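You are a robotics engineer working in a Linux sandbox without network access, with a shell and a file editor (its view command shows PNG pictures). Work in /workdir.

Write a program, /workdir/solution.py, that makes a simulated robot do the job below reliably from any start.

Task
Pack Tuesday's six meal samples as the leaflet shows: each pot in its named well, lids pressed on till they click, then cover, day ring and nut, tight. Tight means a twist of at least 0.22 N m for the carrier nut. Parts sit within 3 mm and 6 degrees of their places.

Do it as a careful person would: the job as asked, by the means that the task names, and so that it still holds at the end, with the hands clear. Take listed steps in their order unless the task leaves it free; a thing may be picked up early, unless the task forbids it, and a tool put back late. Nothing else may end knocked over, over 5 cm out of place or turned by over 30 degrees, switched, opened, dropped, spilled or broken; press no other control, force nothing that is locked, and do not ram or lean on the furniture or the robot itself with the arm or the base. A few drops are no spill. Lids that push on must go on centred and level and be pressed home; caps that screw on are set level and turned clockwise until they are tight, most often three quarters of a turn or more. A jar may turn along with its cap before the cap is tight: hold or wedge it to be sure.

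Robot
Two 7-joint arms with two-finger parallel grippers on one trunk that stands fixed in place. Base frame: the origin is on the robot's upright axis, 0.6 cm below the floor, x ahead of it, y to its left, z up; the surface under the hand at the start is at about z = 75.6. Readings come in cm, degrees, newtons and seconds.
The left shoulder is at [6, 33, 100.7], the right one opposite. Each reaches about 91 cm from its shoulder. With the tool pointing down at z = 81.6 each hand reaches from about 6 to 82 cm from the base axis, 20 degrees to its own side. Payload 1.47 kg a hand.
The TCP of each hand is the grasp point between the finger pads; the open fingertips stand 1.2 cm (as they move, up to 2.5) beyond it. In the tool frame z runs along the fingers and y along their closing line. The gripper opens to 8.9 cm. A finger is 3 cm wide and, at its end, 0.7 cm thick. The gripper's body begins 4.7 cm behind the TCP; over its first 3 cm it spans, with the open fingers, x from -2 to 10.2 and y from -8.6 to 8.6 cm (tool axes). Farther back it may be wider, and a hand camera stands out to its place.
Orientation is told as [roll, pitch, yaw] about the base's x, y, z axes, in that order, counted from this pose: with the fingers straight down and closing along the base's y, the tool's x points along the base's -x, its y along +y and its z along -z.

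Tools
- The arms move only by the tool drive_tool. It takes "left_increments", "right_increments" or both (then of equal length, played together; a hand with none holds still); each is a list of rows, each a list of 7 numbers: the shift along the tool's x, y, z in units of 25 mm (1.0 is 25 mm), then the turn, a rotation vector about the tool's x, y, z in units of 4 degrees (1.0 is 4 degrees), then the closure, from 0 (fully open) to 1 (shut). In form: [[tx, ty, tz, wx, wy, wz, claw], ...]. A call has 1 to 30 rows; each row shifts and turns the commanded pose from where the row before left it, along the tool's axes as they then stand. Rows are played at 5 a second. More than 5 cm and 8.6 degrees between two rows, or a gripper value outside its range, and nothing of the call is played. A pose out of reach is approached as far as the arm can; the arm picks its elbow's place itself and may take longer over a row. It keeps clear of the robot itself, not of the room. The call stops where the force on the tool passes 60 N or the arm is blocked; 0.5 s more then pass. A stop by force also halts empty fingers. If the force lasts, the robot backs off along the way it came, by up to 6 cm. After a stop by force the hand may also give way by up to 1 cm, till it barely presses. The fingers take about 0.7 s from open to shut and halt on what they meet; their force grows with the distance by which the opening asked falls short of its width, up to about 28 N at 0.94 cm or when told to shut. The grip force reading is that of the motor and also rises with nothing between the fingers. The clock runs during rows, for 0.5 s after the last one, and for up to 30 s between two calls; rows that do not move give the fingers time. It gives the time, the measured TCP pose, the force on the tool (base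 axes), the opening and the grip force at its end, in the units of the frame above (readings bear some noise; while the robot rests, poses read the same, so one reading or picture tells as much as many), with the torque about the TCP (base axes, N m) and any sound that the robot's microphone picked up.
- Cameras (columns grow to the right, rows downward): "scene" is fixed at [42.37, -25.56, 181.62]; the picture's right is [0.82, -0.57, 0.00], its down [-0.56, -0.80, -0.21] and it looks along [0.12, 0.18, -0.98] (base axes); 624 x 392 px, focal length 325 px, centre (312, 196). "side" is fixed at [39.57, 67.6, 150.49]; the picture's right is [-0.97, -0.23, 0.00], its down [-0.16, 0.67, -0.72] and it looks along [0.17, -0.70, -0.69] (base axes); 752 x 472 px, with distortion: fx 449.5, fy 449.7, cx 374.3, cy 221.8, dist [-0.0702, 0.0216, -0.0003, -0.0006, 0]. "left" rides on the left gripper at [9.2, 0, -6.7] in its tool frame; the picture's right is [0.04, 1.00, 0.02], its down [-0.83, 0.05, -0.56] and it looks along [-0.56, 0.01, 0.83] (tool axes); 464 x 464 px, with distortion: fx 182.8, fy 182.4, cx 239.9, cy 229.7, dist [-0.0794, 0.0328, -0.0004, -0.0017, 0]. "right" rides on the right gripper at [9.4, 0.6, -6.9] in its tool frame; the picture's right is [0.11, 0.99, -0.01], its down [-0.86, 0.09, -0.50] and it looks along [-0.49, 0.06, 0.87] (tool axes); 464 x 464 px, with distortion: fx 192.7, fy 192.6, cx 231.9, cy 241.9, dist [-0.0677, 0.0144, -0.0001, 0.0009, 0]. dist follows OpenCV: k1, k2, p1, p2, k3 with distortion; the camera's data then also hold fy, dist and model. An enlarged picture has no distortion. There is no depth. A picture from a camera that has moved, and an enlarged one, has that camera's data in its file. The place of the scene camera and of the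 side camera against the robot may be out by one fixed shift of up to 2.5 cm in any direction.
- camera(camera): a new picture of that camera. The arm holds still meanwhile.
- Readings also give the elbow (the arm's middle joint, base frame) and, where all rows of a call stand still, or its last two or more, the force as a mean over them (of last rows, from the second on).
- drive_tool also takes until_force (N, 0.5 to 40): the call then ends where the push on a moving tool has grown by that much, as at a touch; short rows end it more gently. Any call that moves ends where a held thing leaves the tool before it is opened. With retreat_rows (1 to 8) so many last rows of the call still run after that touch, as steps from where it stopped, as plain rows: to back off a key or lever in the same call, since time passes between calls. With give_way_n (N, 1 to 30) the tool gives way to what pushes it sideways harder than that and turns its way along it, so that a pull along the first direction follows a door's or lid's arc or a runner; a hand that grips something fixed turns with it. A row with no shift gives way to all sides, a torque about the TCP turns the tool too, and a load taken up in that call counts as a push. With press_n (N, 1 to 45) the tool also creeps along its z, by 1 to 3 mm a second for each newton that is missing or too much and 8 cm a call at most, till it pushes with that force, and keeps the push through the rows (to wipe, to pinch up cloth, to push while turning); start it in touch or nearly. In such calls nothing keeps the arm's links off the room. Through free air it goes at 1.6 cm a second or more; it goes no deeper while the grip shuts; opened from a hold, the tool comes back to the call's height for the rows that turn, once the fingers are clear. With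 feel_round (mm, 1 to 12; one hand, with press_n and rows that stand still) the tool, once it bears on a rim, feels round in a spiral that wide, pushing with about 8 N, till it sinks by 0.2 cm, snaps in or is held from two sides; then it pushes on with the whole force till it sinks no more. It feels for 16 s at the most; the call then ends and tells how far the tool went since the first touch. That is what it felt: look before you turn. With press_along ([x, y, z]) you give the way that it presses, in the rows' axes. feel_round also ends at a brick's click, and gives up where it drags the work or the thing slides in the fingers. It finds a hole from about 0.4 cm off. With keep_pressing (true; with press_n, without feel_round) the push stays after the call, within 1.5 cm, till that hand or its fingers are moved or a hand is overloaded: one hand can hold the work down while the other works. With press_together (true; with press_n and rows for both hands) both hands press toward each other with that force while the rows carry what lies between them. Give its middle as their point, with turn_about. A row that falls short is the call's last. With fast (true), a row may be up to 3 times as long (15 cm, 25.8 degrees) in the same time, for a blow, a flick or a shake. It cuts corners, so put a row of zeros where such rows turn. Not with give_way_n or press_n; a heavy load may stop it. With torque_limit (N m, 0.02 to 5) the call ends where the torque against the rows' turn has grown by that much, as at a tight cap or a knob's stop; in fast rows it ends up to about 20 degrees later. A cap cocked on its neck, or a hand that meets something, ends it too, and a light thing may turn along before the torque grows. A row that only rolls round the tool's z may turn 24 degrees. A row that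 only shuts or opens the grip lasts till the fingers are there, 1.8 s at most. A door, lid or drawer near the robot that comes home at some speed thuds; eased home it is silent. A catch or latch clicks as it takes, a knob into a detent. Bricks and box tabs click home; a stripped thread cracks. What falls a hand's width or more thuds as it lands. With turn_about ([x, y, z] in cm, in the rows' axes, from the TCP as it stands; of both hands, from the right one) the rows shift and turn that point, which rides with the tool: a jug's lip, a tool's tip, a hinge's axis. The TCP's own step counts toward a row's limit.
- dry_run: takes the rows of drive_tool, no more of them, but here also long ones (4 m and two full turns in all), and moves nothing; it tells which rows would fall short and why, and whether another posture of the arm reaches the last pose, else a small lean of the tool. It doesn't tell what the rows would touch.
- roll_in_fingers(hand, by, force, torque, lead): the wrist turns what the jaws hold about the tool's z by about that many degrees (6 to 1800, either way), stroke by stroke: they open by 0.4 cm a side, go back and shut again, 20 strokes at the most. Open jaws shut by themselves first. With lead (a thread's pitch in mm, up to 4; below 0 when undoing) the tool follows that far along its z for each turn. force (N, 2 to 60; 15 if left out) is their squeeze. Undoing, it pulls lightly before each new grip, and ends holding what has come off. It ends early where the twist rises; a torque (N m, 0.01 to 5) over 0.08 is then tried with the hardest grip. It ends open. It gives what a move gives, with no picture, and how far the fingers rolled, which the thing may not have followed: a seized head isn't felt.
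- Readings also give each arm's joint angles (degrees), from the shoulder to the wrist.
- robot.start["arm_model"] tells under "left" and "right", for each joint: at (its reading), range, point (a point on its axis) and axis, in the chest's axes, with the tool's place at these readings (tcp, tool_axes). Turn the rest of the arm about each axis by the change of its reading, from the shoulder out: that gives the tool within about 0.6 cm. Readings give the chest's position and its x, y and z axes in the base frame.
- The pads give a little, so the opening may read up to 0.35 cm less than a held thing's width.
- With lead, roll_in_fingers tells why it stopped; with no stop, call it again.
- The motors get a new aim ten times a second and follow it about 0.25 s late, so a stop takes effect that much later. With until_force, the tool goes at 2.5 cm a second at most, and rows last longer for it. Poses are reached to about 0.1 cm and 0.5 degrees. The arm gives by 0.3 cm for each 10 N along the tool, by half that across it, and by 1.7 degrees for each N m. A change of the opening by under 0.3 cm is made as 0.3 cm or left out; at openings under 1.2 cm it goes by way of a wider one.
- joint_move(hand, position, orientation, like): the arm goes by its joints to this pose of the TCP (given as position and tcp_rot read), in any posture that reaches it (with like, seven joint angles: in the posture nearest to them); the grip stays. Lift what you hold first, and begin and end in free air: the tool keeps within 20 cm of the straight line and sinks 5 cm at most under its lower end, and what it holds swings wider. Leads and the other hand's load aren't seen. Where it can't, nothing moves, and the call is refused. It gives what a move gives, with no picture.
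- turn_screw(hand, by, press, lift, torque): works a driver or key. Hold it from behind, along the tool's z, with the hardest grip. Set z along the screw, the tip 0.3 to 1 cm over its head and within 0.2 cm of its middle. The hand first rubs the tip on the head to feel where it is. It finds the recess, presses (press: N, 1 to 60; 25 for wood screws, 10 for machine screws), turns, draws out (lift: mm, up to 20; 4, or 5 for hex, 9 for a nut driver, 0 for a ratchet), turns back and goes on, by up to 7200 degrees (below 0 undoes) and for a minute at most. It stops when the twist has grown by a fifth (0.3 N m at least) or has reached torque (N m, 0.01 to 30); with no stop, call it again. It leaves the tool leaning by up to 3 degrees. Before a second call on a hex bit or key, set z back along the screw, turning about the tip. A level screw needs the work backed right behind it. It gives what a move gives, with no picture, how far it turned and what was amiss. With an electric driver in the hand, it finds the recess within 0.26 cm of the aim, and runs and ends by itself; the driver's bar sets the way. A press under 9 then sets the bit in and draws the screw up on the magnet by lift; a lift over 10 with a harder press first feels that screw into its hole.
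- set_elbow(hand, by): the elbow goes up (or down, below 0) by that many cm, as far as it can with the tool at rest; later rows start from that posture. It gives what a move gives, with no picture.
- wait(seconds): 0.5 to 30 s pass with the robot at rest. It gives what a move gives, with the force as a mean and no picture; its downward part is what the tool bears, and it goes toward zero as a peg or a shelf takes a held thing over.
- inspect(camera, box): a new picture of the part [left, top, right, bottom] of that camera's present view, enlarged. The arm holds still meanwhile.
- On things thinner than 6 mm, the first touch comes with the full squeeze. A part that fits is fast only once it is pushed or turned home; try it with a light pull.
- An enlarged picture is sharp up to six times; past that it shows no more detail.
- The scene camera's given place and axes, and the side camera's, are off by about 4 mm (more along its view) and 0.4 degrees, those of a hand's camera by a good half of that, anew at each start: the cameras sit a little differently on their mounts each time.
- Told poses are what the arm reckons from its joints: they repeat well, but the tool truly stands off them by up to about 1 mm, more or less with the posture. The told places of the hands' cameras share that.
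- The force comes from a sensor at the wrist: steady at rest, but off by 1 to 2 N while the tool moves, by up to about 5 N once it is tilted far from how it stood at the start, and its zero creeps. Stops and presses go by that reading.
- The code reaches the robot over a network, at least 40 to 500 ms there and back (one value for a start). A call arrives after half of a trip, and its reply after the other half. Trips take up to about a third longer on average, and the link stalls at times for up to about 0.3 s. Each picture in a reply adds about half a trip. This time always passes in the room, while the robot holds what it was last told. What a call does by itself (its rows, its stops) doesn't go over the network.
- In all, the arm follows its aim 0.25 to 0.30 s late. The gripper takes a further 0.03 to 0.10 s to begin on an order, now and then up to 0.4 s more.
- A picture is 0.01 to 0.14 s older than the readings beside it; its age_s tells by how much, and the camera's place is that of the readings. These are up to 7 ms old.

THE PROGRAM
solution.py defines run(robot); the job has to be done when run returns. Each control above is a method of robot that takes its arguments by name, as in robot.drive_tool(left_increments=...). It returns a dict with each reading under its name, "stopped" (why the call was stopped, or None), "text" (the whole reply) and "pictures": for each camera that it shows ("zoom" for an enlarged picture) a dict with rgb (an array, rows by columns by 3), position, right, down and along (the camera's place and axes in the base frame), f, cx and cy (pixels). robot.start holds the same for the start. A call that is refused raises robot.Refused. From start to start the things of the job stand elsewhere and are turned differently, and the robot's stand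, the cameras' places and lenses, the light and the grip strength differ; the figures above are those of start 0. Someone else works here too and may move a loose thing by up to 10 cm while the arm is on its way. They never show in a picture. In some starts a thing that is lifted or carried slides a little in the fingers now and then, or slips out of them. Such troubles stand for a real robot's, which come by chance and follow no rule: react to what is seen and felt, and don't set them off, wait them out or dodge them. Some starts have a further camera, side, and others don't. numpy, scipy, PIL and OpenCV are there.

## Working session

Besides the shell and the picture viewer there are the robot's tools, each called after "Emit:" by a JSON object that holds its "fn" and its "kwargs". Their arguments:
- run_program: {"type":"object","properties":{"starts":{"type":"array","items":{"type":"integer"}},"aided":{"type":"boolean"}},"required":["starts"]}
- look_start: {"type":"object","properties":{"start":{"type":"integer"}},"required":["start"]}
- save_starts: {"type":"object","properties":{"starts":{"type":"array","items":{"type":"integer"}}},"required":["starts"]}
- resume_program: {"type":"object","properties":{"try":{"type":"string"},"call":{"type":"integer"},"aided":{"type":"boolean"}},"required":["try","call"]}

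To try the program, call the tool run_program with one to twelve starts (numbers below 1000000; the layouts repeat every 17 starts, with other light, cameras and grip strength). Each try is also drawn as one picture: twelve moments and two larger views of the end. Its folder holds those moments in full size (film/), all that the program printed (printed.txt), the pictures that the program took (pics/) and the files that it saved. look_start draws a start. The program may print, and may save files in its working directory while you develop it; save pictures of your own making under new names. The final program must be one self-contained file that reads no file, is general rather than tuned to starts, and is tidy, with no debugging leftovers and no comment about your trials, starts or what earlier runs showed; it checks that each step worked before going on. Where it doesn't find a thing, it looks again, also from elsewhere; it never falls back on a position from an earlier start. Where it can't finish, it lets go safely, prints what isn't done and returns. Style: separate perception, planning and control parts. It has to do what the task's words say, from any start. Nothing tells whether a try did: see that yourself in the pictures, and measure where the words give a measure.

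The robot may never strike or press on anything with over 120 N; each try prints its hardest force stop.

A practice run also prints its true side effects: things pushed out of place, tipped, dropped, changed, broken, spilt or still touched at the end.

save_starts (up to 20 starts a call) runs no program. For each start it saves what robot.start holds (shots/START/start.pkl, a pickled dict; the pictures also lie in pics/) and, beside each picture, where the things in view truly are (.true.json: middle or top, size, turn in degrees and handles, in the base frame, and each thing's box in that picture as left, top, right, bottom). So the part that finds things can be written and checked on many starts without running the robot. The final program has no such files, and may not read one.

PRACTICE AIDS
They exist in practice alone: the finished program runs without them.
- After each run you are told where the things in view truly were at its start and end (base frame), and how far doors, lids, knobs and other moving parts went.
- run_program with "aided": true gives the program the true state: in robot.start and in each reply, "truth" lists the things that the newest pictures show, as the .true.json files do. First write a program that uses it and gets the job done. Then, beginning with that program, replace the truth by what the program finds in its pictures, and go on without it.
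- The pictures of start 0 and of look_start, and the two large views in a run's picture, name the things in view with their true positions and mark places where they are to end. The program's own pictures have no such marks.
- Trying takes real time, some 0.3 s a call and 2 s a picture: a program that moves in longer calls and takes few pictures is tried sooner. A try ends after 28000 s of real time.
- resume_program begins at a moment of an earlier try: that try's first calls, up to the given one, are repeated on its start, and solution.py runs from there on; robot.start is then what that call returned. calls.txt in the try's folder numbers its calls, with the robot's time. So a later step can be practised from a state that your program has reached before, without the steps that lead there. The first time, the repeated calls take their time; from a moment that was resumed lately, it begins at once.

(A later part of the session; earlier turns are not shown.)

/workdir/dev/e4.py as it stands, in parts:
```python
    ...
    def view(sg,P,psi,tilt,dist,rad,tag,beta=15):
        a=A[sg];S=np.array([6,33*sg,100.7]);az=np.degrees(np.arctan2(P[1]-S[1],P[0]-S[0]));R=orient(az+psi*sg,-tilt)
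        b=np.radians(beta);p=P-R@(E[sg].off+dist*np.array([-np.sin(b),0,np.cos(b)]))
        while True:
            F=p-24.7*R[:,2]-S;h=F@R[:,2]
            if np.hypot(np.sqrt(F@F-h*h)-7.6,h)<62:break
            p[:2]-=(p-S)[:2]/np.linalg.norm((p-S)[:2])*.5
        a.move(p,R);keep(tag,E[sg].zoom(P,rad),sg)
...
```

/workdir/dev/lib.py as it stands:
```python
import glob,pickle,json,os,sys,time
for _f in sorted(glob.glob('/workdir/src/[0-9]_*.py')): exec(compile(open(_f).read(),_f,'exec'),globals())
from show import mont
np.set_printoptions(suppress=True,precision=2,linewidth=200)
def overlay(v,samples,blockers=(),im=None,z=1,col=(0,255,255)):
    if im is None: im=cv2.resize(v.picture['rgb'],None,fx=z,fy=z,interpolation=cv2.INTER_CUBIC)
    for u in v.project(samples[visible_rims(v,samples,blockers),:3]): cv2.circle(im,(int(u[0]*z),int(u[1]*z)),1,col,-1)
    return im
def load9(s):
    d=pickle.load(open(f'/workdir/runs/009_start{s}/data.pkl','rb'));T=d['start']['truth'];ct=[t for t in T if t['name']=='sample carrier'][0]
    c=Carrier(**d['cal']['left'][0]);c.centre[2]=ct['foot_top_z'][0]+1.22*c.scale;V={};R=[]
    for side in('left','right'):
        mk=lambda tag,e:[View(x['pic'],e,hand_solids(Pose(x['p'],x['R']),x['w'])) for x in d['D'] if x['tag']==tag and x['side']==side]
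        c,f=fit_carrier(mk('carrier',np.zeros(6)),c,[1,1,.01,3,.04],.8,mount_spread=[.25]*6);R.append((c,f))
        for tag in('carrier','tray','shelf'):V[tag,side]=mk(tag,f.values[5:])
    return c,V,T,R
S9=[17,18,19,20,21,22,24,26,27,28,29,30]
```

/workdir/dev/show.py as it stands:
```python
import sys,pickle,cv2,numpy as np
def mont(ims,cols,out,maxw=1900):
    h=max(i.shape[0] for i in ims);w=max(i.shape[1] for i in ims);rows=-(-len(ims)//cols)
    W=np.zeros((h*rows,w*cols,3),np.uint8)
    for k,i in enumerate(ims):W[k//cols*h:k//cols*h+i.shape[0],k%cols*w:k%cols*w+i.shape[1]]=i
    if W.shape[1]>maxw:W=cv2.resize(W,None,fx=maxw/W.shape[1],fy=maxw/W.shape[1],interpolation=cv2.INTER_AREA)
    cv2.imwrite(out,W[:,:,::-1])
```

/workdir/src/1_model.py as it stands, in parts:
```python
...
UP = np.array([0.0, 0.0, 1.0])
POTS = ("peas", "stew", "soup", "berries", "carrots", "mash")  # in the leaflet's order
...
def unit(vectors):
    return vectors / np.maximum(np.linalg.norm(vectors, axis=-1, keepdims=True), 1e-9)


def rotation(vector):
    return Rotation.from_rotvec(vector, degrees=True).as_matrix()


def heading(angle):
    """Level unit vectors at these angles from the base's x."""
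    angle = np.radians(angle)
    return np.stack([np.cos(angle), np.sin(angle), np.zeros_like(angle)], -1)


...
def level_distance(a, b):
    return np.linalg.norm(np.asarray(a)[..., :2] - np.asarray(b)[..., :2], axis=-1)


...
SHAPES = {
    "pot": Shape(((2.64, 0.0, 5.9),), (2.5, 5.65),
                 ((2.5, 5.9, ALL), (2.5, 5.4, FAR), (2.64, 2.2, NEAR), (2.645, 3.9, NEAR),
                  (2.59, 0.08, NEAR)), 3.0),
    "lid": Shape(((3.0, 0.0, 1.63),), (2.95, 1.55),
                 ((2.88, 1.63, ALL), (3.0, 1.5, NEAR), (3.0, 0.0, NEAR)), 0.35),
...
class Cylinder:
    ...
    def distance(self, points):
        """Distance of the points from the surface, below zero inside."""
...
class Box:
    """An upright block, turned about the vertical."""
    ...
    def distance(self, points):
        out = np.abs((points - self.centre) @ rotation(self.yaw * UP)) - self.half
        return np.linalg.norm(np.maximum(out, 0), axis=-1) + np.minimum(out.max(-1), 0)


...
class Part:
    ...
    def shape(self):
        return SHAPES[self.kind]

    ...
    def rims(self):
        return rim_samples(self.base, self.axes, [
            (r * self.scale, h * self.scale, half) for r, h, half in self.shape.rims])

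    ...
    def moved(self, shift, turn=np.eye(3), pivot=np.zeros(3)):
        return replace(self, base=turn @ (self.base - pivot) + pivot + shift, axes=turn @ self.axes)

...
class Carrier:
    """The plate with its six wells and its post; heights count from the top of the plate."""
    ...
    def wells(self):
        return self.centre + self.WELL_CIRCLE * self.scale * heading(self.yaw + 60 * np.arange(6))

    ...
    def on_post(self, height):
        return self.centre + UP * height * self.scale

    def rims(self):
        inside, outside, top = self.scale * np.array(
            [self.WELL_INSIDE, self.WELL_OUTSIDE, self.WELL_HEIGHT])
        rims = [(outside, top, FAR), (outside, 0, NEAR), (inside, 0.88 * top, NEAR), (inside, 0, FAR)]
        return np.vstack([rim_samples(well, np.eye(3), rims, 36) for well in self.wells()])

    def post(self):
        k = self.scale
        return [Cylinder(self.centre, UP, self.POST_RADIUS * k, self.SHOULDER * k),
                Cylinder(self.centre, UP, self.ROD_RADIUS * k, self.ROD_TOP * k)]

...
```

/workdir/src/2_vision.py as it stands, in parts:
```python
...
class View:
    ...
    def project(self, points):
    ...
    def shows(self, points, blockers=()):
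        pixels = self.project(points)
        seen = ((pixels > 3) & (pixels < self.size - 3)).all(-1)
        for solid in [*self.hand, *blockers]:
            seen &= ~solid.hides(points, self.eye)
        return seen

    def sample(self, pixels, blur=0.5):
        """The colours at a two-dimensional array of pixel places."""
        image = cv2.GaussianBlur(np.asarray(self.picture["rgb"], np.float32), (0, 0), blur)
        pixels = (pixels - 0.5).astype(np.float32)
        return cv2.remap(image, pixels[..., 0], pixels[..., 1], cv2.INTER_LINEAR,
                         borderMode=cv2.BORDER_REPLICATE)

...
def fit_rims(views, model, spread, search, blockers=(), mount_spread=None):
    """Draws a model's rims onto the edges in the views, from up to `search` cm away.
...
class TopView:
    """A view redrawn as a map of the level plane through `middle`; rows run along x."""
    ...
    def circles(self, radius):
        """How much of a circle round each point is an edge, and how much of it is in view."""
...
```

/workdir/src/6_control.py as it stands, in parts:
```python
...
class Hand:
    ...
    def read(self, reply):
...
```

View /workdir/out/m1.png

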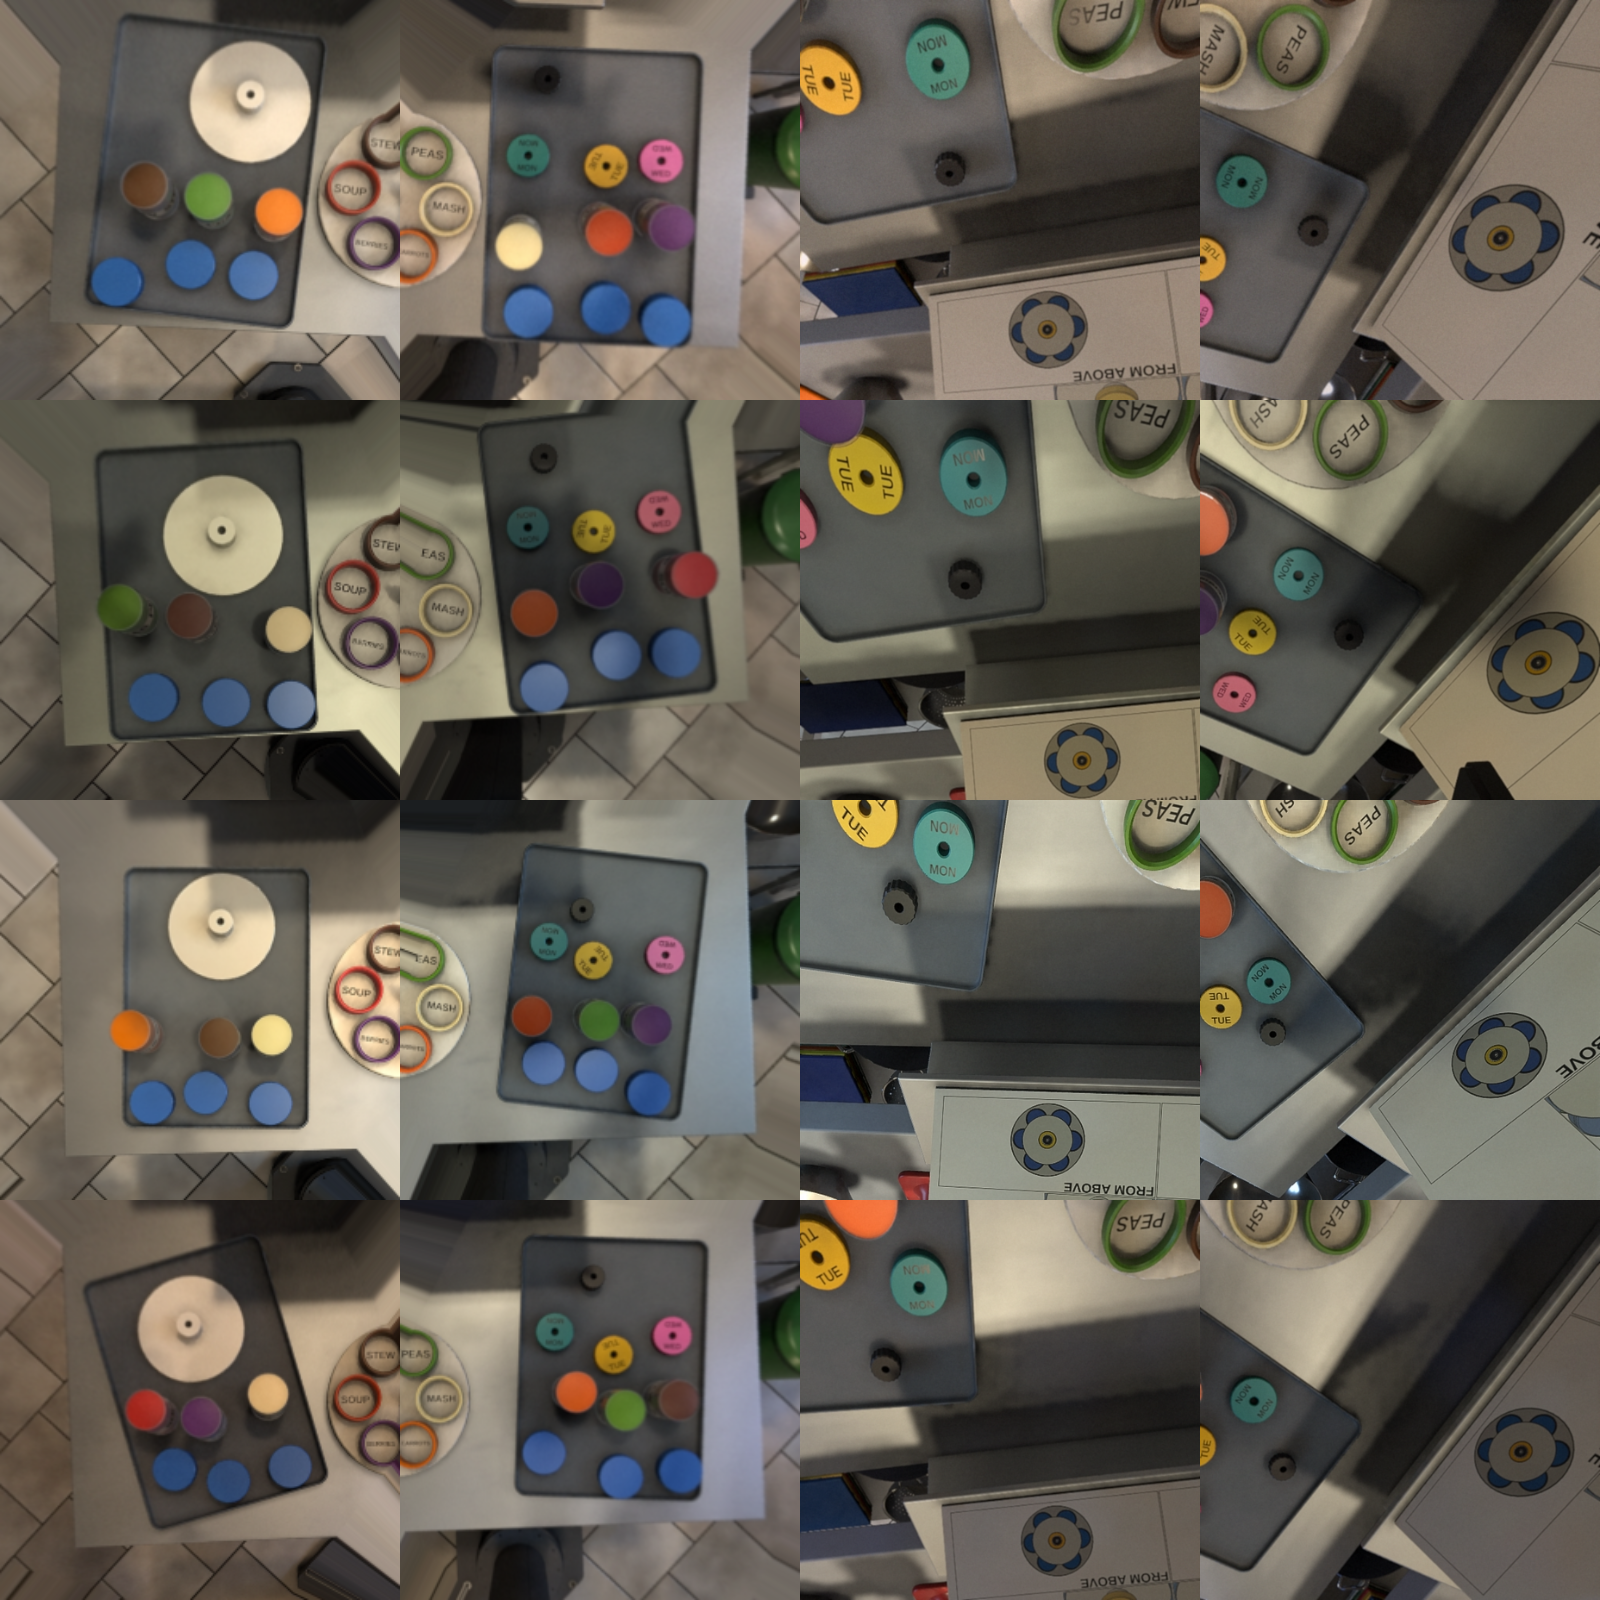

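```bash
cd /workdir; cat > src/3_survey.py <<'E'
def find_tray(views, middle, scale):
    """The tray near `middle`, from the dark line of its rim, and how clear that line is."""
    maps = [TopView(view, middle + UP * Tray.RIM_HEIGHT * scale, 32) for view in views]
    line = 0
    for top in maps:
        light = cv2.GaussianBlur(np.log(top.colours.mean(2) + 8), (0, 0), 0.7)
        darker = cv2.morphologyEx(light, cv2.MORPH_BLACKHAT, np.ones((7, 7)))
        line = line + top.seen * darker / (darker + 0.15)
    line /= np.maximum(sum(top.seen for top in maps), 1)
    size, best = len(line), (-1.0, None)
    for yaw in np.arange(-90, 90, 0.75):
        turn = cv2.getRotationMatrix2D((size / 2, size / 2), -yaw, 1)
        turned = cv2.warpAffine(line, turn, (size, size))
        nominal = np.round(Tray.HALF_SIZE * scale / TopView.STEP).astype(int)
        ends, sides = cv2.blur(turned, (2 * nominal[1] - 9, 1)), cv2.blur(turned, (1, 2 * nominal[0] - 9))
        for a, b in itertools.product(*(2 * nominal[:, None] + [-1, 0, 1])):
            total = (np.roll(ends, a // 2, 0) + np.roll(ends, a // 2 - a, 0)
                     + np.roll(sides, b // 2, 1) + np.roll(sides, b // 2 - b, 1)) / 4
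            place = np.unravel_index(total.argmax(), total.shape)
            if total[place] > best[0]:
                offset = np.r_[np.add(place, [a % 2 / 2, b % 2 / 2]) - size / 2, 0] * TopView.STEP
                best = (total[place], Tray(middle + rotation(yaw * UP) @ offset, yaw, scale,
                                           np.array([a, b]) / 2 * TopView.STEP))
    return best


def line_contrast(view, anchors, yaw, lengths):
    """For lines through the anchors, square to yaw: the step in light across each, and its share in view."""
    points = anchors[:, None] + lengths[:, None] * heading(yaw + 90)
    pixels = view.project(points)
    normals = unit(view.project(points + 0.1 * heading(yaw + 90)) - pixels)[..., ::-1] * [1, -1]
    before, after = (np.log(view.sample(pixels + side * normals, 1.0).mean(2) + 8) for side in (-1.5, 1.5))
    seen = view.shows(points)
    return (np.tanh((after - before) / 0.1) * seen).mean(1), seen.mean(1)


def find_front_edge(views, carrier):
    """A point on the cart's front edge, ahead of the carrier, and the cart's yaw."""
    best = (-1.0, None, None)
    for yaw in np.arange(-10, 10.1, 0.5):
        anchors = carrier.on_post(-Carrier.PLATE_HEIGHT) - np.arange(9, 30, 0.15)[:, None] * heading(yaw)
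        score = sum(np.abs(line_contrast(view, anchors, yaw, np.arange(-42, 42, 1.5))[0]) for view in views)
        if score.max() > best[0]:
            best = (score.max(), anchors[score.argmax()], yaw)
    return best[1:]


E
cat >> src/1_model.py <<'E'
@dataclass
class Tray:
    centre: np.ndarray  # of its underside
    yaw: float
    scale: float
    half: np.ndarray    # from its centre to its rim, along and across

    HALF_SIZE, FLOOR_HEIGHT, RIM_HEIGHT = np.array([17.85, 12.85]), 0.52, 1.4

    def floor(self):
        return Box(self.centre, self.yaw, np.r_[self.half, self.FLOOR_HEIGHT * self.scale])

    def rim(self):
        (a, b), top = self.half, self.RIM_HEIGHT * self.scale + 0.15
        return [Box(self.centre + side * out * heading(self.yaw + turn), self.yaw + turn,
                    np.array([0.25, length, top]))
                for turn, out, length in ((0, a, b), (90, b, a)) for side in (-1, 1)]


E
cat > dev/d5.py <<'E'
from lib import *
ims=[];M=[]
for s in S9:
    c,V,T,R=load9(s);o=[s]
    for side,sg in(('left',1),('right',-1)):
        t=time.time();sc,tr=find_tray(V['tray',side],c.on_post(-1.22)+[0,26*sg,0],c.scale);o+=[f'{sc:.2f} {tr.yaw} {tr.half/c.scale}']
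        if s in(17,29):
            v=V['shelf',side][0] if side=='right' else V['tray',side][0];im=v.picture['rgb'].copy()
            for b in tr.rim():
                for u in v.project(b.centre+UP*1.4*c.scale+np.linspace(-1,1,15)[:,None]*b.half[1]*heading(b.yaw+90)):cv2.circle(im,(int(u[0]),int(u[1])),1,(0,255,255),-1)
            ims.append(im)
    t1=time.time();P,yaw=find_front_edge(V['tray','left']+V['tray','right'],c);t2=time.time()
    u,z=np.meshgrid(np.arange(25,48,.1),np.arange(22,8,-.1));A=(P+u[...,None]*heading(yaw)+z[...,None]*UP).reshape(-1,3)
    S=[]
    for v in V['shelf','left']+V['shelf','right']:
        v.hand=[];S.append(np.concatenate([(lambda a,b:a/np.maximum(b,.2))(*line_contrast(v,A[i:i+20000],yaw,np.arange(-18,18.1,3))) for i in range(0,len(A),20000)]))
    S=np.array(S);m=(np.maximum(S.min(0),0)-np.maximum((-S).min(0),0)).reshape(u.shape)
    im=np.stack([np.clip(m,0,1),np.abs(m)*.6,np.clip(-m,0,1)],-1)*255;im[::50,::5]=128;im[::5,::50]=128;M.append(cv2.resize(im.astype(np.uint8),None,fx=2,fy=2))
    nut=[t for t in T if 'nut' in t['name']]
    print(*o,'front',round((c.centre-P)@heading(yaw),1),yaw,'nut u',nut and round((nut[0]['centre']-P)@heading(yaw),1),round(t1-t,1),round(t2-t1,1))
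mont(ims,4,'out/m1.png');mont(M,4,'out/m2.png')
E
python dev/d5.py
```

```text
17 0.61 -6.75 [17.86 12.67] 0.58 -2.25 [17.86 12.67] front 17.3 -2.0 nut u 32.7 0.5 2.7
18 0.61 6.0 [17.82 12.64] 0.61 3.0 [17.82 12.64] front 20.1 3.5 nut u 28.3 0.5 2.1
19 0.66 -1.5 [17.89 12.75] 0.63 5.25 [17.89 12.75] front 14.6 0.0 nut u 28.8 0.5 2.1
20 0.58 -2.25 [17.91 12.84] 0.58 2.25 [17.91 12.84] front 17.7 2.5 nut u 32.8 0.5 2.0
21 0.70 -9.75 [17.87 12.68] 0.65 0.0 [17.87 12.68] front 17.3 -4.5 nut u 31.1 0.5 2.0
22 0.65 3.0 [17.85 12.74] 0.55 6.75 [17.95 12.74] front 15.9 3.0 nut u 32.1 0.6 2.1
24 0.55 3.0 [17.87 12.77] 0.52 8.25 [17.78 12.77] front 18.0 3.5 nut u 30.8 0.6 2.2
26 0.66 -2.25 [17.91 12.72] 0.69 3.75 [17.91 12.72] front 18.2 -2.0 nut u 29.4 0.5 2.0
27 0.63 0.0 [18.02 12.81] 0.61 -6.0 [17.9  12.81] front 18.6 2.0 nut u 28.9 0.5 2.0
28 0.67 0.0 [17.86 12.67] 0.65 3.75 [17.86 12.67] front 17.7 -1.0 nut u 33.2 0.5 2.1
29 0.60 16.5 [17.68 12.72] 0.57 -1.5 [17.79 12.72] front 17.0 2.5 nut u 30.9 0.5 2.0
30 0.62 0.0 [17.79 12.78] 0.64 -2.25 [17.9  12.78] front 15.3 -2.5 nut u 27.9 0.5 2.0
```

View /workdir/out/m1.png

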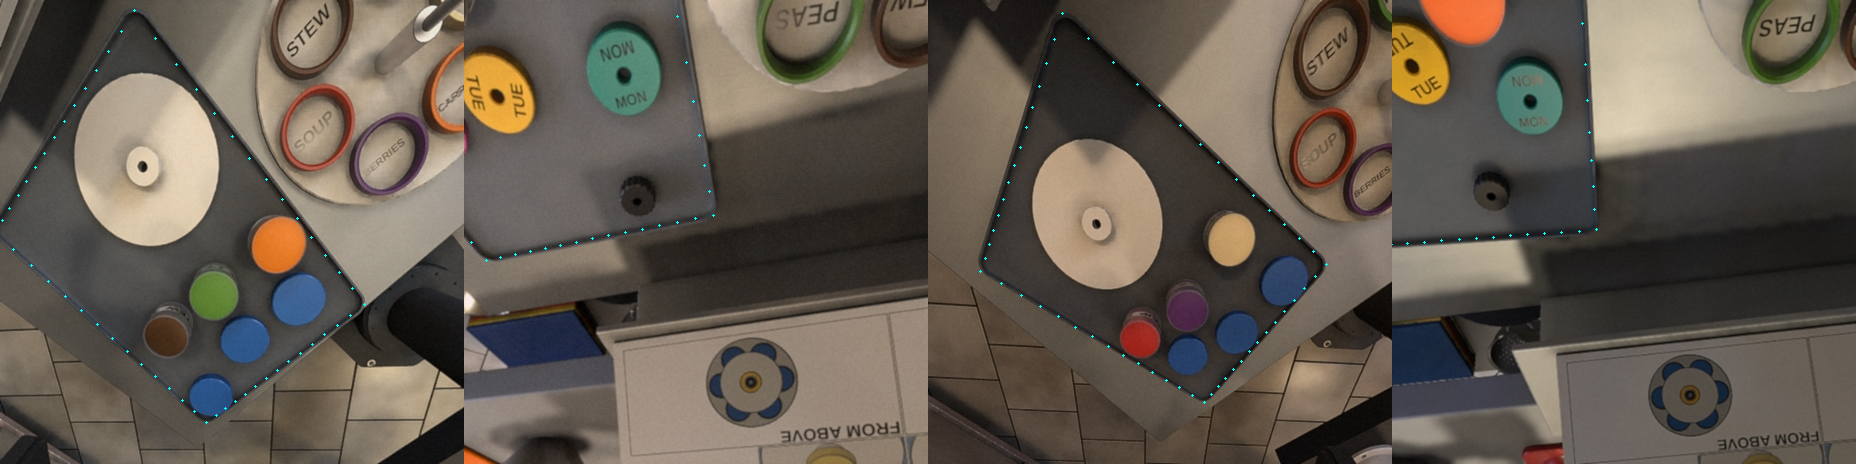

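View /workdir/out/m2.png

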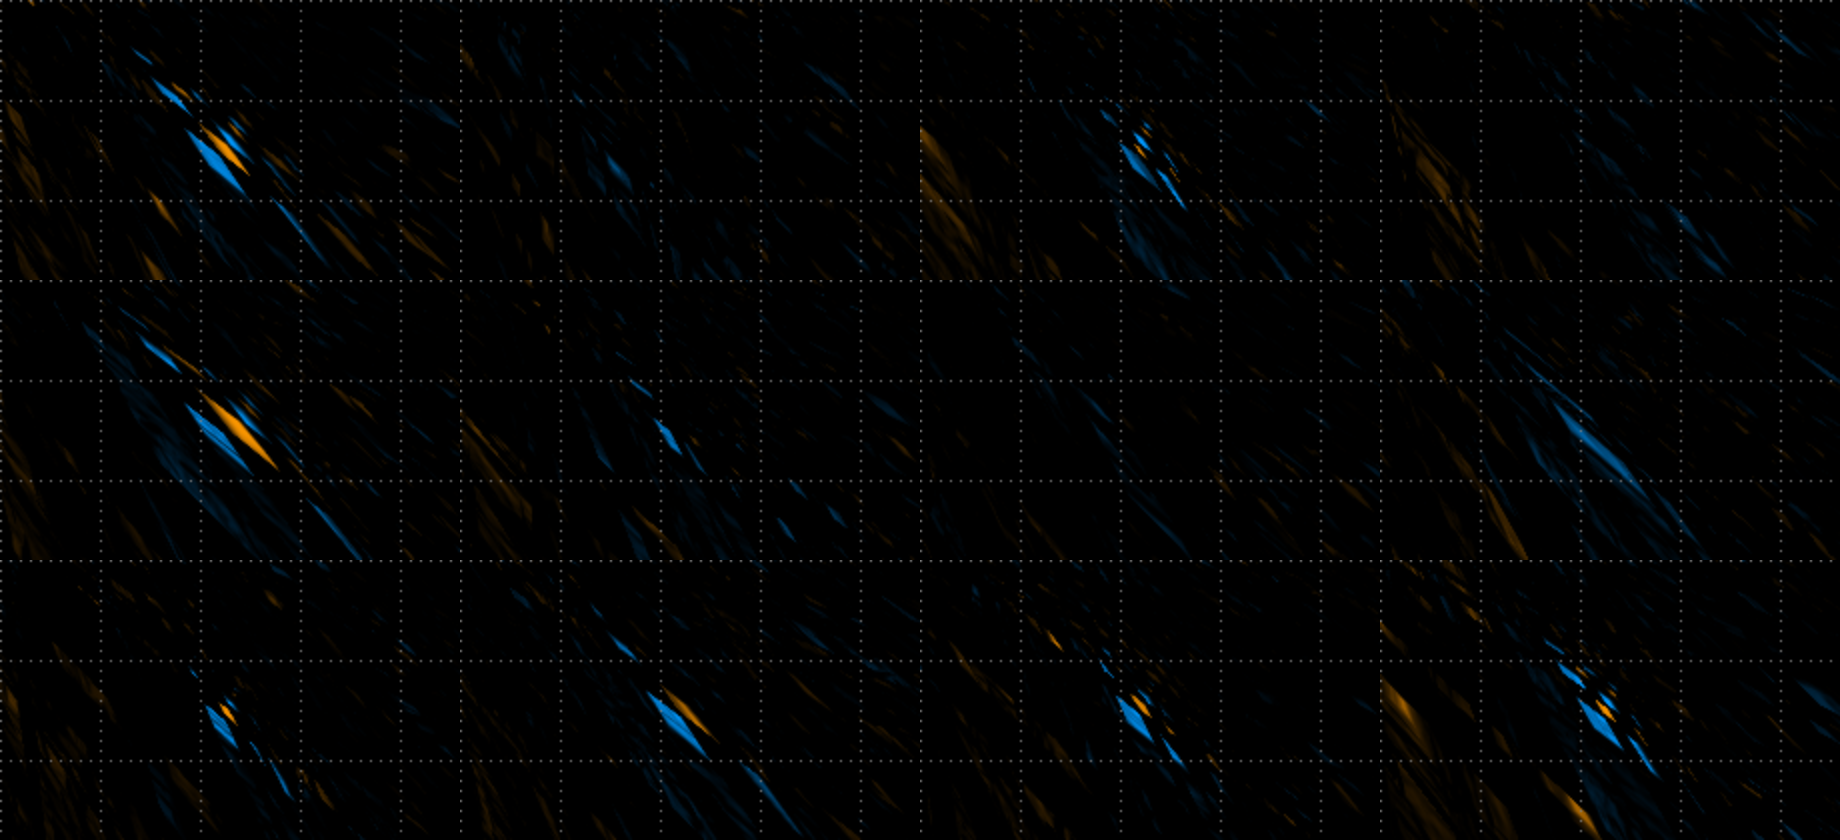

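```bash
cd /workdir; sed -i 's/np.array(\[17.85, 12.85\])/np.array([17.85, 12.75])/' src/1_model.py; cat > dev/d6.py <<'E'
from lib import *
ims=[]
for s in (18,20,24):
    c,V,T,R=load9(s);P,yaw=find_front_edge(V['tray','left']+V['tray','right'],c)
    for v in V['shelf','left']+V['shelf','right']+[V['tray','left'][0],V['tray','right'][0]]:
        im=v.picture['rgb'].copy()
        for Q in(P,P+35.8*heading(yaw)+14.1*UP):
            for u in v.project(Q+np.arange(-45,45,2)[:,None]*heading(yaw+90)):cv2.circle(im,(int(u[0]),int(u[1])),2,(0,255,255),-1)
        ims.append(im)
mont(ims,6,'out/m1.png')
E
python dev/d6.py
```

```text
(no output)
```

View /workdir/out/m1.png

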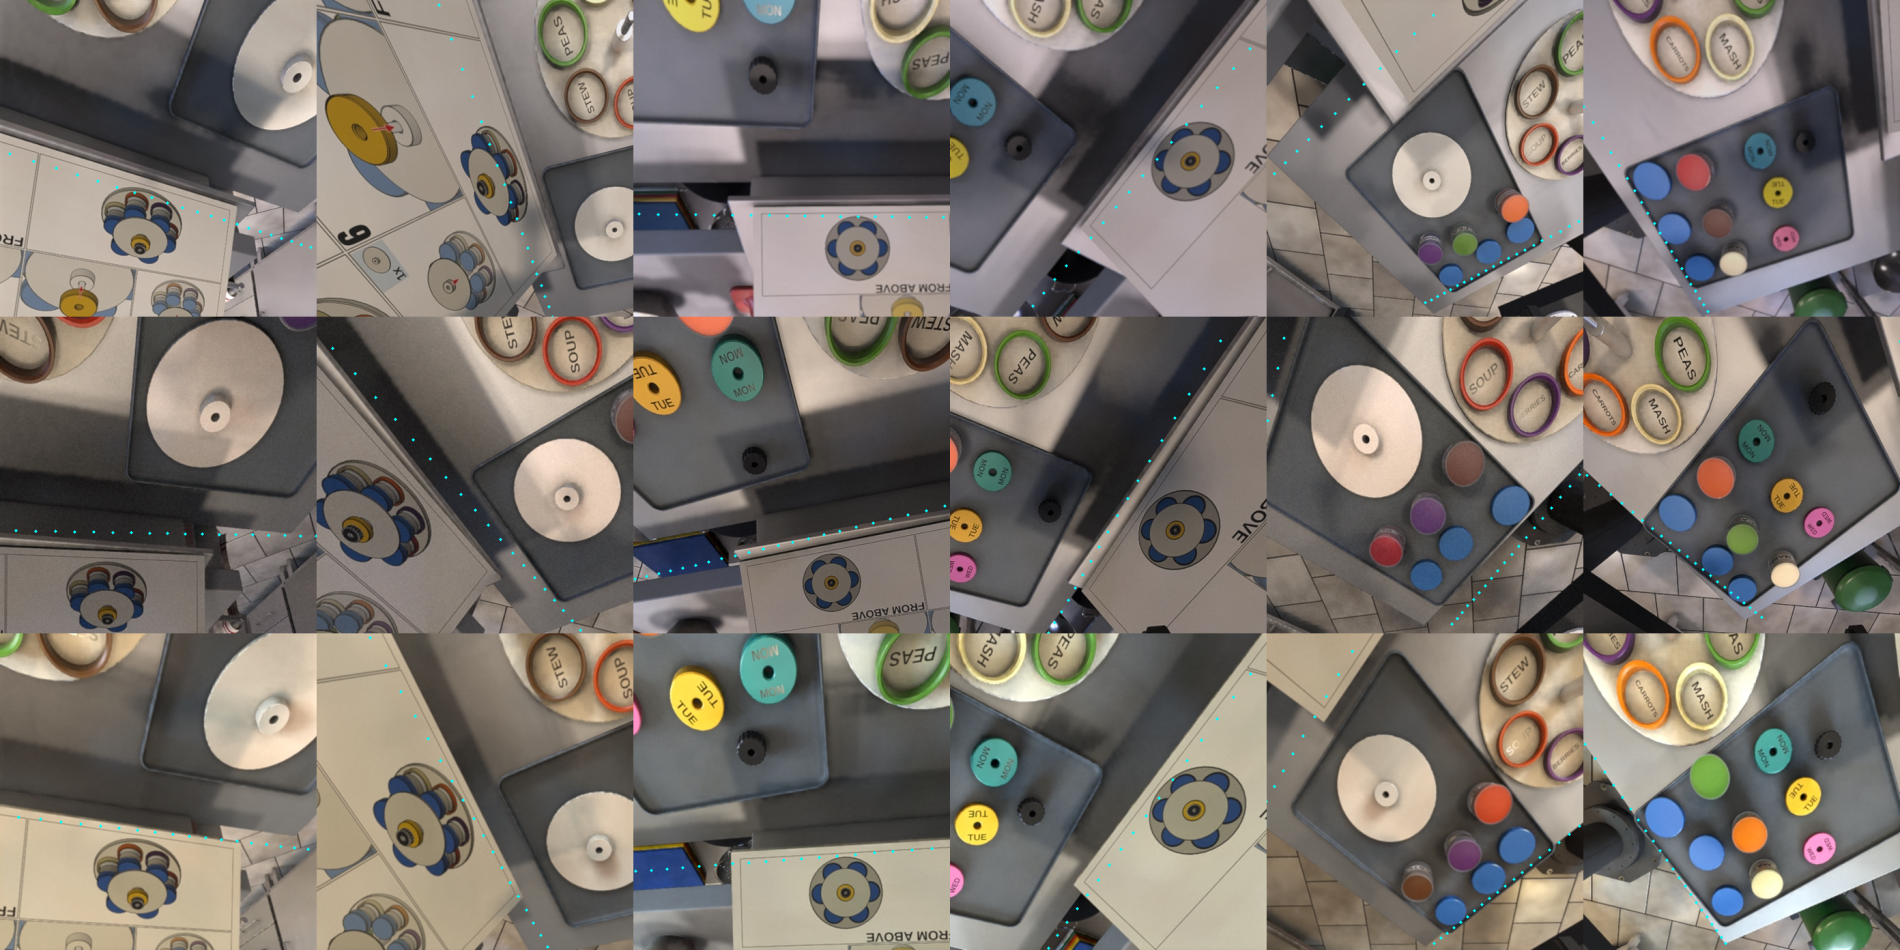

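```bash
cd /workdir; python - <<'E'
s=open('/workdir/src/3_survey.py').read()
s=s[:s.index('def line_contrast')]+'''def line_contrast(view, anchors, yaw, lengths):
    """For lines through the anchors, square to yaw: how much lighter their far side is."""
    points = anchors[:, None] + lengths[:, None] * heading(yaw + 90)
    pixels = view.project(points)
    normals = unit(view.project(points + 0.1 * heading(yaw + 90)) - pixels)[..., ::-1] * [-1, 1]
    before, after = (np.log(view.sample(pixels + side * normals, 1.0).mean(2) + 8) for side in (-1.5, 1.5))
    inside = ((pixels > 3) & (pixels < view.size - 3)).all(-1)
    return (np.tanh((after - before) / 0.15) * inside).mean(1)


def find_cart(front_views, shelf_views, carrier, trays):
    """The cart, from the lines of its front edge and of its shelf's lip."""
    best = (-np.inf, None)
    for yaw in np.arange(-10, 10.1, 0.5):
        ahead = heading(yaw)
        fronts = carrier.on_post(-Carrier.PLATE_HEIGHT) - np.arange(9, 32, 0.15)[:, None] * ahead
        lips = fronts + Cart.SHELF_DEPTH * ahead + Cart.SHELF_HEIGHT * UP
        edge = sum(np.abs(line_contrast(view, fronts, yaw, np.arange(-42, 42, 1.5))) for view in front_views)
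        lip = sum(line_contrast(view, lips, yaw, np.arange(-20, 20, 1.5)) for view in shelf_views)
        score = edge + 0.7 * ndimage.maximum_filter1d(lip, 3)
        for tray in trays:
            score[fronts @ ahead > (tray.corners() @ ahead).min() + 1.5] -= 1
        if score.max() > best[0]:
            best = (score.max(), Cart(fronts[score.argmax()], yaw))
    return best[1]


# Each colour as: redness, greenness against blue, and lightness against the grey round it.
COLOURS = {
    "peas": (0.01, 0.47, 0.10), "stew": (0.36, 0.12, 0.01), "soup": (0.62, 0.07, 0.14),
    "berries": (0.12, -0.31, 0.03), "carrots": (0.56, 0.22, 0.20), "mash": (0.13, 0.16, 0.20),
    "lid": (-0.40, -0.32, 0.15), "cover": (0.04, 0.04, 0.20), "nut": (0.05, 0.04, -0.10),
    "Monday ring": (-0.45, 0.08, 0.10), "Tuesday ring": (0.38, 0.44, 0.21),
    "Wednesday ring": (0.42, -0.15, 0.18),
}


def colour_at(view, points):
    """The middling colour at these points, against the grey of their surroundings."""
    ticks = np.arange(-12, 12, 0.6)
    around = points.mean(0) + np.stack(np.meshgrid(ticks, ticks, [0.0]), -1)[:, :, 0]
    greys = np.log(view.sample(view.project(around), 1.5)[view.shows(around)] + 4)
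    casts = greys - greys.mean(1, keepdims=True)
    off_grey = np.linalg.norm(casts - np.median(casts, 0), axis=1)
    cast = np.median(casts[off_grey <= np.median(off_grey)], 0)
    red, green, blue = rgb = np.median(view.sample(view.project(points[None]))[0] + 4, 0) / np.exp(cast)
    return np.array([(red - (green + blue) / 2) / rgb.max(), 0.866 * (green - blue) / rgb.max(),
                     0.25 * (np.log(rgb.max()) - np.median(greys))])


def mean_colour(views, points, blockers):
    seen = [(view, view.shows(points, blockers)) for view in views]
    colours = [colour_at(view, points[shown]) for view, shown in seen if shown.mean() > 0.4]
    return np.mean(colours, 0) if colours else np.full(3, 9.0)


def colour_costs(colours, names):
    known = np.array([COLOURS[name] for name in names])
    return ((np.reshape(colours, (-1, 1, 3)) - known) ** 2).sum(2)


def name_wells(views, carrier):
    ring = carrier.scale * (3.03 * heading(np.arange(0, 360, 10.0)) + Carrier.WELL_HEIGHT * UP)
    colours = [mean_colour(views, well + ring, carrier.post()) for well in carrier.wells()]
    return tuple(POTS[index] for index in linear_sum_assignment(colour_costs(colours, POTS))[1])


def face_colour(views, part, blockers):
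    radius, height = part.scale * np.array(part.shape.face)
    spots = np.vstack([share * radius * heading(np.arange(0, 360, 20.0)) for share in (0.45, 0.6, 0.75)])
    return mean_colour(views, part.base + (spots + height * UP) @ part.axes.T, blockers)


def fit_part(views, part, spread, search, blockers=(), axes=np.eye(3)):
    """Fits a part's rims; spread is that of its shifts along, and its turns about, the axes."""
    def varied(values):
        return part.moved(axes @ values[:3], rotation(axes @ values[3:]), part.middle)

    fit = fit_rims(views, lambda values: varied(values).rims(), spread, search, blockers)
    return varied(fit.values), fit


STANDING = [0.5, 0.5, 0.06, 0.01, 0.01, 0.01]  # the spread of a part that stands on a known floor


def circle_places(views, middle, reach, radius):
    """Where the views agree on a level circle of this radius, the clearest first."""
    maps = [TopView(view, middle, reach) for view in views]
    scores, shares = zip(*(top.circles(radius) for top in maps))
    score = sum(ndimage.maximum_filter(one, 3) for one in scores) / np.maximum(sum(shares), 1.5)
    score = cv2.GaussianBlur(score, (0, 0), 0.7)
    peaks = (score == ndimage.maximum_filter(score, 11)) & (score > 0.25)
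    return maps[0].points[peaks][np.argsort(-score[peaks])]


def find_standing(views, scene, kind, names):
    """Those of the named parts of one kind that stand upright on a tray or on the cart."""
    scale, solids = scene.carrier.scale, scene.things()
    radius, height = scale * np.array(SHAPES[kind].face)
    middle = scene.carrier.on_post(Tray.FLOOR_HEIGHT - Carrier.PLATE_HEIGHT) + height * UP
    found, colours, doubts = [], [], []
    for place in circle_places(views, middle, (28, 48), radius):
        part = Part(kind, kind, scale, scene.floor_under(place))
        if any(solid.distance(part.middle) < 0.7 * part.radius for solid in solids):
            continue
        near = [view for view in views if view.shows(part.top)]
        part, fit = fit_part(near, part, STANDING, 0.4, solids)
        if fit.support > 0.45 and all(level_distance(part.base, other.base) > radius for other in found):
            found.append(part)
            colours.append(face_colour(near, part, solids))
            doubts.append(0.3 * (1 - fit.support))
        if len(found) > len(names) + 4:
            break
    costs = np.minimum(colour_costs(colours, names) + np.reshape(doubts, (-1, 1)), 0.25)
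    LOG.append((kind, np.round(1 - np.array(doubts) / .3, 2), costs[linear_sum_assignment(costs)].round(2)))
    return [replace(found[i], name=names[j]) for i, j in zip(*linear_sum_assignment(costs))
            if costs[i, j] < 0.25]


LOG = []
'''
open('/workdir/src/3_survey.py','w').write(s)
s=open('/workdir/src/1_model.py').read()
s=s.replace('''    def floor(self):
        return Box(self.centre, self.yaw''','''    def corners(self):
        signs = np.array([[1, 1, 0], [1, -1, 0], [-1, 1, 0], [-1, -1, 0]])
        return self.centre + signs * np.r_[self.half, 0] @ rotation(self.yaw * UP).T

    def floor(self):
        return Box(self.centre, self.yaw''')
s+='''@dataclass
class Cart:
    front: np.ndarray  # a point on the front edge of its top
    yaw: float

    SHELF_DEPTH, SHELF_HEIGHT = 35.8, 14.1  # the lip of the shelf on which the leaflet stands

    def top(self):
        return Box(self.front + 25 * heading(self.yaw) - 10 * UP, self.yaw, np.array([26.0, 60.0, 10.0]))

    def shelf(self):
        """The space that the shelf and the leaflet take up."""
        centre = self.front + (self.SHELF_DEPTH + 9.7) * heading(self.yaw) + (self.SHELF_HEIGHT + 29) * UP
        return Box(centre, self.yaw, np.array([10.0, 32.0, 30.0]))


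@dataclass
class Scene:
    """What the robot believes about the things before it."""
    carrier: Carrier
    cart: Cart
    trays: list = field(default_factory=list)
    loose: list = field(default_factory=list)   # the parts that are not packed
    packed: dict = field(default_factory=dict)  # the parts in the carrier, by their step

    def floor_under(self, point):
        place = np.r_[point[:2], self.carrier.table]
        on_tray = any(tray.floor().distance(place) < 0 for tray in self.trays)
        return place + UP * on_tray * Tray.FLOOR_HEIGHT * self.carrier.scale

    def part_solids(self, without=()):
        parts = [part for part in [*self.loose, *self.packed.values()] if part not in without]
        return [solid for part in parts for solid in part.solids()]

    def things(self, without=()):
        """The cylinders of the carrier and of the parts."""
        return self.carrier.solids() + self.part_solids(without)

    def obstacles(self, without=()):
        """All that a hand keeps clear of; the cart's top is lowered to let fingertips near it."""
        top = self.cart.top()
        return [replace(top, centre=top.centre - 0.5 * UP), self.cart.shelf(), *self.things(without),
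                *(side for tray in self.trays for side in tray.rim())]


'''
open('/workdir/src/1_model.py','w').write(s)
E
cat > dev/d7.py <<'E'
from lib import *
KINDS=dict(cover=['cover'],pot=POTS,lid=['lid']*6,ring=['Monday ring','Tuesday ring','Wednesday ring'],nut=['nut']);SC={}
for s in S9:
    c,V,T,R=load9(s);c.names=name_wells(V['carrier','left']+V['carrier','right'],c)
    tr=[find_tray(V['tray',side],c.on_post(-1.22)+[0,26*sg,0],c.scale)[1] for side,sg in(('left',1),('right',-1))]
    TV=V['tray','left']+V['tray','right'];t=time.time()
    cart=find_cart(TV,[V['shelf','left'][0],V['shelf','right'][0]],c,tr);sc=Scene(c,cart,tr);LOG.clear();t1=time.time()
    for k,n in KINDS.items():sc.loose+=find_standing(TV,sc,k,n)
    err=[min([level_distance(p.base,t_['centre']) for p in sc.loose if p.name.lower() in t_['name']]+[99]) for t_ in T[1:]]
    print(s,c.names[0],[POTS.index(n) for n in c.names],'front',round((c.centre-cart.front)@heading(cart.yaw),1),cart.yaw,len(sc.loose),'maxerr %.2f'%max(err),'t %.1f %.1f'%(t1-t,time.time()-t1),' '.join(f'{k}:{len(a)} {np.sort(a)[::-1][len(b)-1:]} {b.max():.2f}' for k,a,b in LOG));SC[s]=sc
pickle.dump(SC,open('out/scenes.pkl','wb'))
E
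python dev/d7.py; grep -h -B1 -A0 'grip 0.00' runs/006_start0/printed.txt runs/007*/printed.txt | grep move | cut -c1-110 | head -30
```

```text
17 stew [1, 2, 3, 4, 5, 0] front 17.3 -2.0 17 maxerr 0.17 t 1.4 12.3 cover:1 [0.99] 0.00 pot:7 [0.68 0.45] 0.10 lid:9 [0.85 0.53 0.48 0.46] 0.06 ring:3 [0.79] 0.07 nut:1 [0.89] 0.05
18 stew [1, 2, 3, 4, 5, 0] front 23.4 5.5 17 maxerr 0.26 t 0.7 12.1 cover:1 [0.99] 0.01 pot:6 [0.68] 0.11 lid:8 [0.86 0.59 0.51] 0.06 ring:3 [0.83] 0.07 nut:3 [0.91 0.69 0.46] 0.03
19 stew [1, 2, 3, 4, 5, 0] front 14.6 0.0 17 maxerr 0.13 t 0.7 13.9 cover:1 [0.99] 0.01 pot:7 [0.81 0.47] 0.07 lid:9 [0.87 0.6  0.5  0.47] 0.04 ring:5 [0.96 0.48 0.47] 0.03 nut:3 [0.99 0.48 0.47] 0.01
20 stew [1, 2, 3, 4, 5, 0] front 16.8 -3.0 17 maxerr 0.12 t 0.7 11.1 cover:1 [0.99] 0.00 pot:7 [0.76 0.47] 0.08 lid:11 [0.87 0.55 0.53 0.5  0.47 0.46] 0.05 ring:3 [0.91] 0.04 nut:1 [0.86] 0.06
21 stew [1, 2, 3, 4, 5, 0] front 17.0 -4.0 17 maxerr 0.30 t 0.8 12.3 cover:2 [0.98 0.47] 0.01 pot:7 [0.73 0.49] 0.08 lid:8 [0.91 0.48 0.47] 0.04 ring:3 [0.79] 0.06 nut:1 [0.91] 0.05
22 stew [1, 2, 3, 4, 5, 0] front 15.9 3.0 17 maxerr 0.41 t 0.7 12.4 cover:1 [0.96] 0.02 pot:7 [0.68 0.5 ] 0.11 lid:8 [0.74 0.53 0.49] 0.08 ring:4 [0.8  0.46] 0.06 nut:2 [0.92 0.46] 0.03
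24 stew [1, 2, 3, 4, 5, 0] front 18.0 3.5 17 maxerr 0.34 t 0.7 12.8 cover:1 [0.93] 0.02 pot:6 [0.7] 0.09 lid:7 [0.81 0.52] 0.06 ring:3 [0.81] 0.06 nut:1 [0.85] 0.05
26 stew [1, 2, 3, 4, 5, 0] front 18.5 -2.0 17 maxerr 0.13 t 0.8 14.0 cover:1 [0.99] 0.01 pot:6 [0.86] 0.07 lid:10 [0.89 0.63 0.52 0.48 0.48] 0.04 ring:3 [0.93] 0.03 nut:2 [0.96 0.46] 0.02
27 stew [1, 2, 3, 4, 5, 0] front 18.6 2.0 17 maxerr 0.23 t 0.7 11.4 cover:1 [1.] 0.01 pot:8 [0.85 0.51 0.46] 0.08 lid:11 [0.87 0.61 0.57 0.54 0.46 0.46] 0.04 ring:3 [0.95] 0.03 nut:1 [0.98] 0.02
move[56.54  1.4  88.18] left t 195.4 [56.58  1.38 88.07] [0.3, 0.2, 71.2] F [-0.3  0.1 -0.2] T [0.0, -0.03, 0.
move[69.02 -0.44 88.18] right t 265.1 [69.05 -0.28 88.3 ] [0.2, 0.0, -88.5] F [ 0.1  0.1 -0.2] T [-0.03, 0.02,
move[ 61.19 -10.32  88.18] right t 327.9 [ 61.14 -10.32  88.1 ] [0.4, 0.4, -28.1] F [ 0.   1.  -0.6] T [-0.15,
move l 9.1 [46.97 31.4  80.9 ] err [ 0.07 -0.    0.04] [0.2 0.2 0.1] F [ 0.3 -0.2  0.4] T [0.03, 0.03, 0.01] w
move l 27.9 [39.31 38.81 78.78] err [0.01 0.01 0.04] [-0.1  0.1 -0.1] F [-1.1  0.3  4.2] T [0.07, 0.08, 0.02] 
move r 57.3 [48.9  -5.02 80.84] err [ 0.   -0.02 -0.02] [-0.2 -0.2  0.1] F [0.1 0.  0.4] T [0.0, 0.01, 0.0] w 
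move r 76.7 [ 39.91 -13.78  78.71] err [ 0.01  0.02 -0.03] [-0.2 -0.1 -0.1] F [0.  0.  0.3] T [0.0, 0.01, 0.01
move r 92.8 [52.83 10.19 87.73] err [-0.08 -0.05 -0.15] [-0.2 -0.2  0. ] F [0.  0.1 0.2] T [-0.03, 0.0, 0.01] 
move l 116.5 [60.49 34.82 79.29] err [-0.01 -0.08  0.05] [ 0.   0.  -0.2] F [-0.1  0.   0.4] T [-0.01, -0.04, 
move r 135.2 [ 57.63 -12.21  78.71] err [-0.07 -0.01  0.05] [-0.2  0.  -0.1] F [-0.1  0.2  0.2] T [-0.04, -0.0
move r 154.9 [60.92 -6.2  78.9 ] err [-0.08  0.    0.06] [ 0.  -0.1  0.1] F [0.  0.3 0.5] T [-0.04, -0.01, 0.0
move l 9.8 [43.05 23.63 79.63] err [-0.05  0.03 -0.06] [0.  0.  0.2] F [0.1 0.  0.4] T [0.0, 0.03, 0.0] w 6.88
move l 30.2 [34.49 30.89 77.15] err [-0.01 -0.01 -0.01] [-0.2  0.2  0.1] F [-0.1 -0.1  2.6] T [0.03, 0.1, 0.0]
move r 64.3 [46.28 -9.25 79.67] err [-0.02  0.05 -0.02] [-0.1  0.2  0.2] F [ 0.1  0.1 -0.2] T [-0.02, 0.0, 0.0
move r 81.8 [ 40.74 -19.63  77.15] err [ 0.04 -0.03 -0.01] [0.1 0.1 0.1] F [ 0.2 -0.1 -0.1] T [0.01, 0.02, -0.
move r 93.2 [40.54  5.93 86.6 ] err [-0.11 -0.11 -0.05] [0.  0.1 0.2] F [ 0.1  0.  -0.2] T [-0.01, 0.02, -0.02
move l 115.8 [56.32 31.31 77.75] err [ 0.02 -0.09  0.03] [-0.2 -0.  -0.1] F [ 0.  -0.1 -0.1] T [0.03, 0.0, -0.
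move r 134.6 [ 56.08 -16.65  77.05] err [ 0.08  0.05 -0.04] [ 0.1 -0.1  0.1] F [ 0.   0.2 -0.4] T [-0.03, 0.0,
move r 152.7 [65.68 -9.72 86.1 ] err [0.78 0.78 8.78] [ 3.  -8.8 -0.3] F [-5.  -1.   3.6] T [0.05, -0.27, 0.04Traceback (most recent call last):
  File "/workdir/dev/d7.py", line 10, in <module>
    print(s,c.names[0],[POTS.index(n) for n in c.names],'front',round((c.centre-cart.front)@heading(cart.yaw),1),cart.yaw,len(sc.loose),'maxerr %.2f'%max(err),'t %.1f %.1f'%(t1-t,time.time()-t1),' '.join(f'{k}:{len(a)} {np.sort(a)[::-1][len(b)-1:]} {b.max():.2f}' for k,a,b in LOG));SC[s]=sc
                                                                                                                                                                                                   ~~~~~~~~^^^^^^^^^^^^^^^^^^^^^^^^^^^^^^^^^^^^^^^^^^^^^^^^^^^^^^^^^^^^^^^^^^^^^^^^^^^^^^
  File "/workdir/dev/d7.py", line 10, in <genexpr>
    print(s,c.names[0],[POTS.index(n) for n in c.names],'front',round((c.centre-cart.front)@heading(cart.yaw),1),cart.yaw,len(sc.loose),'maxerr %.2f'%max(err),'t %.1f %.1f'%(t1-t,time.time()-t1),' '.join(f'{k}:{len(a)} {np.sort(a)[::-1][len(b)-1:]} {b.max():.2f}' for k,a,b in LOG));SC[s]=sc
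                                                                                                                                                                                                                                                          ~~~~~^^
    return umr_maximum(a, axis, None, out, keepdims, initial, where)
ValueError: zero-size array to reduction operation maximum which has no identity
```

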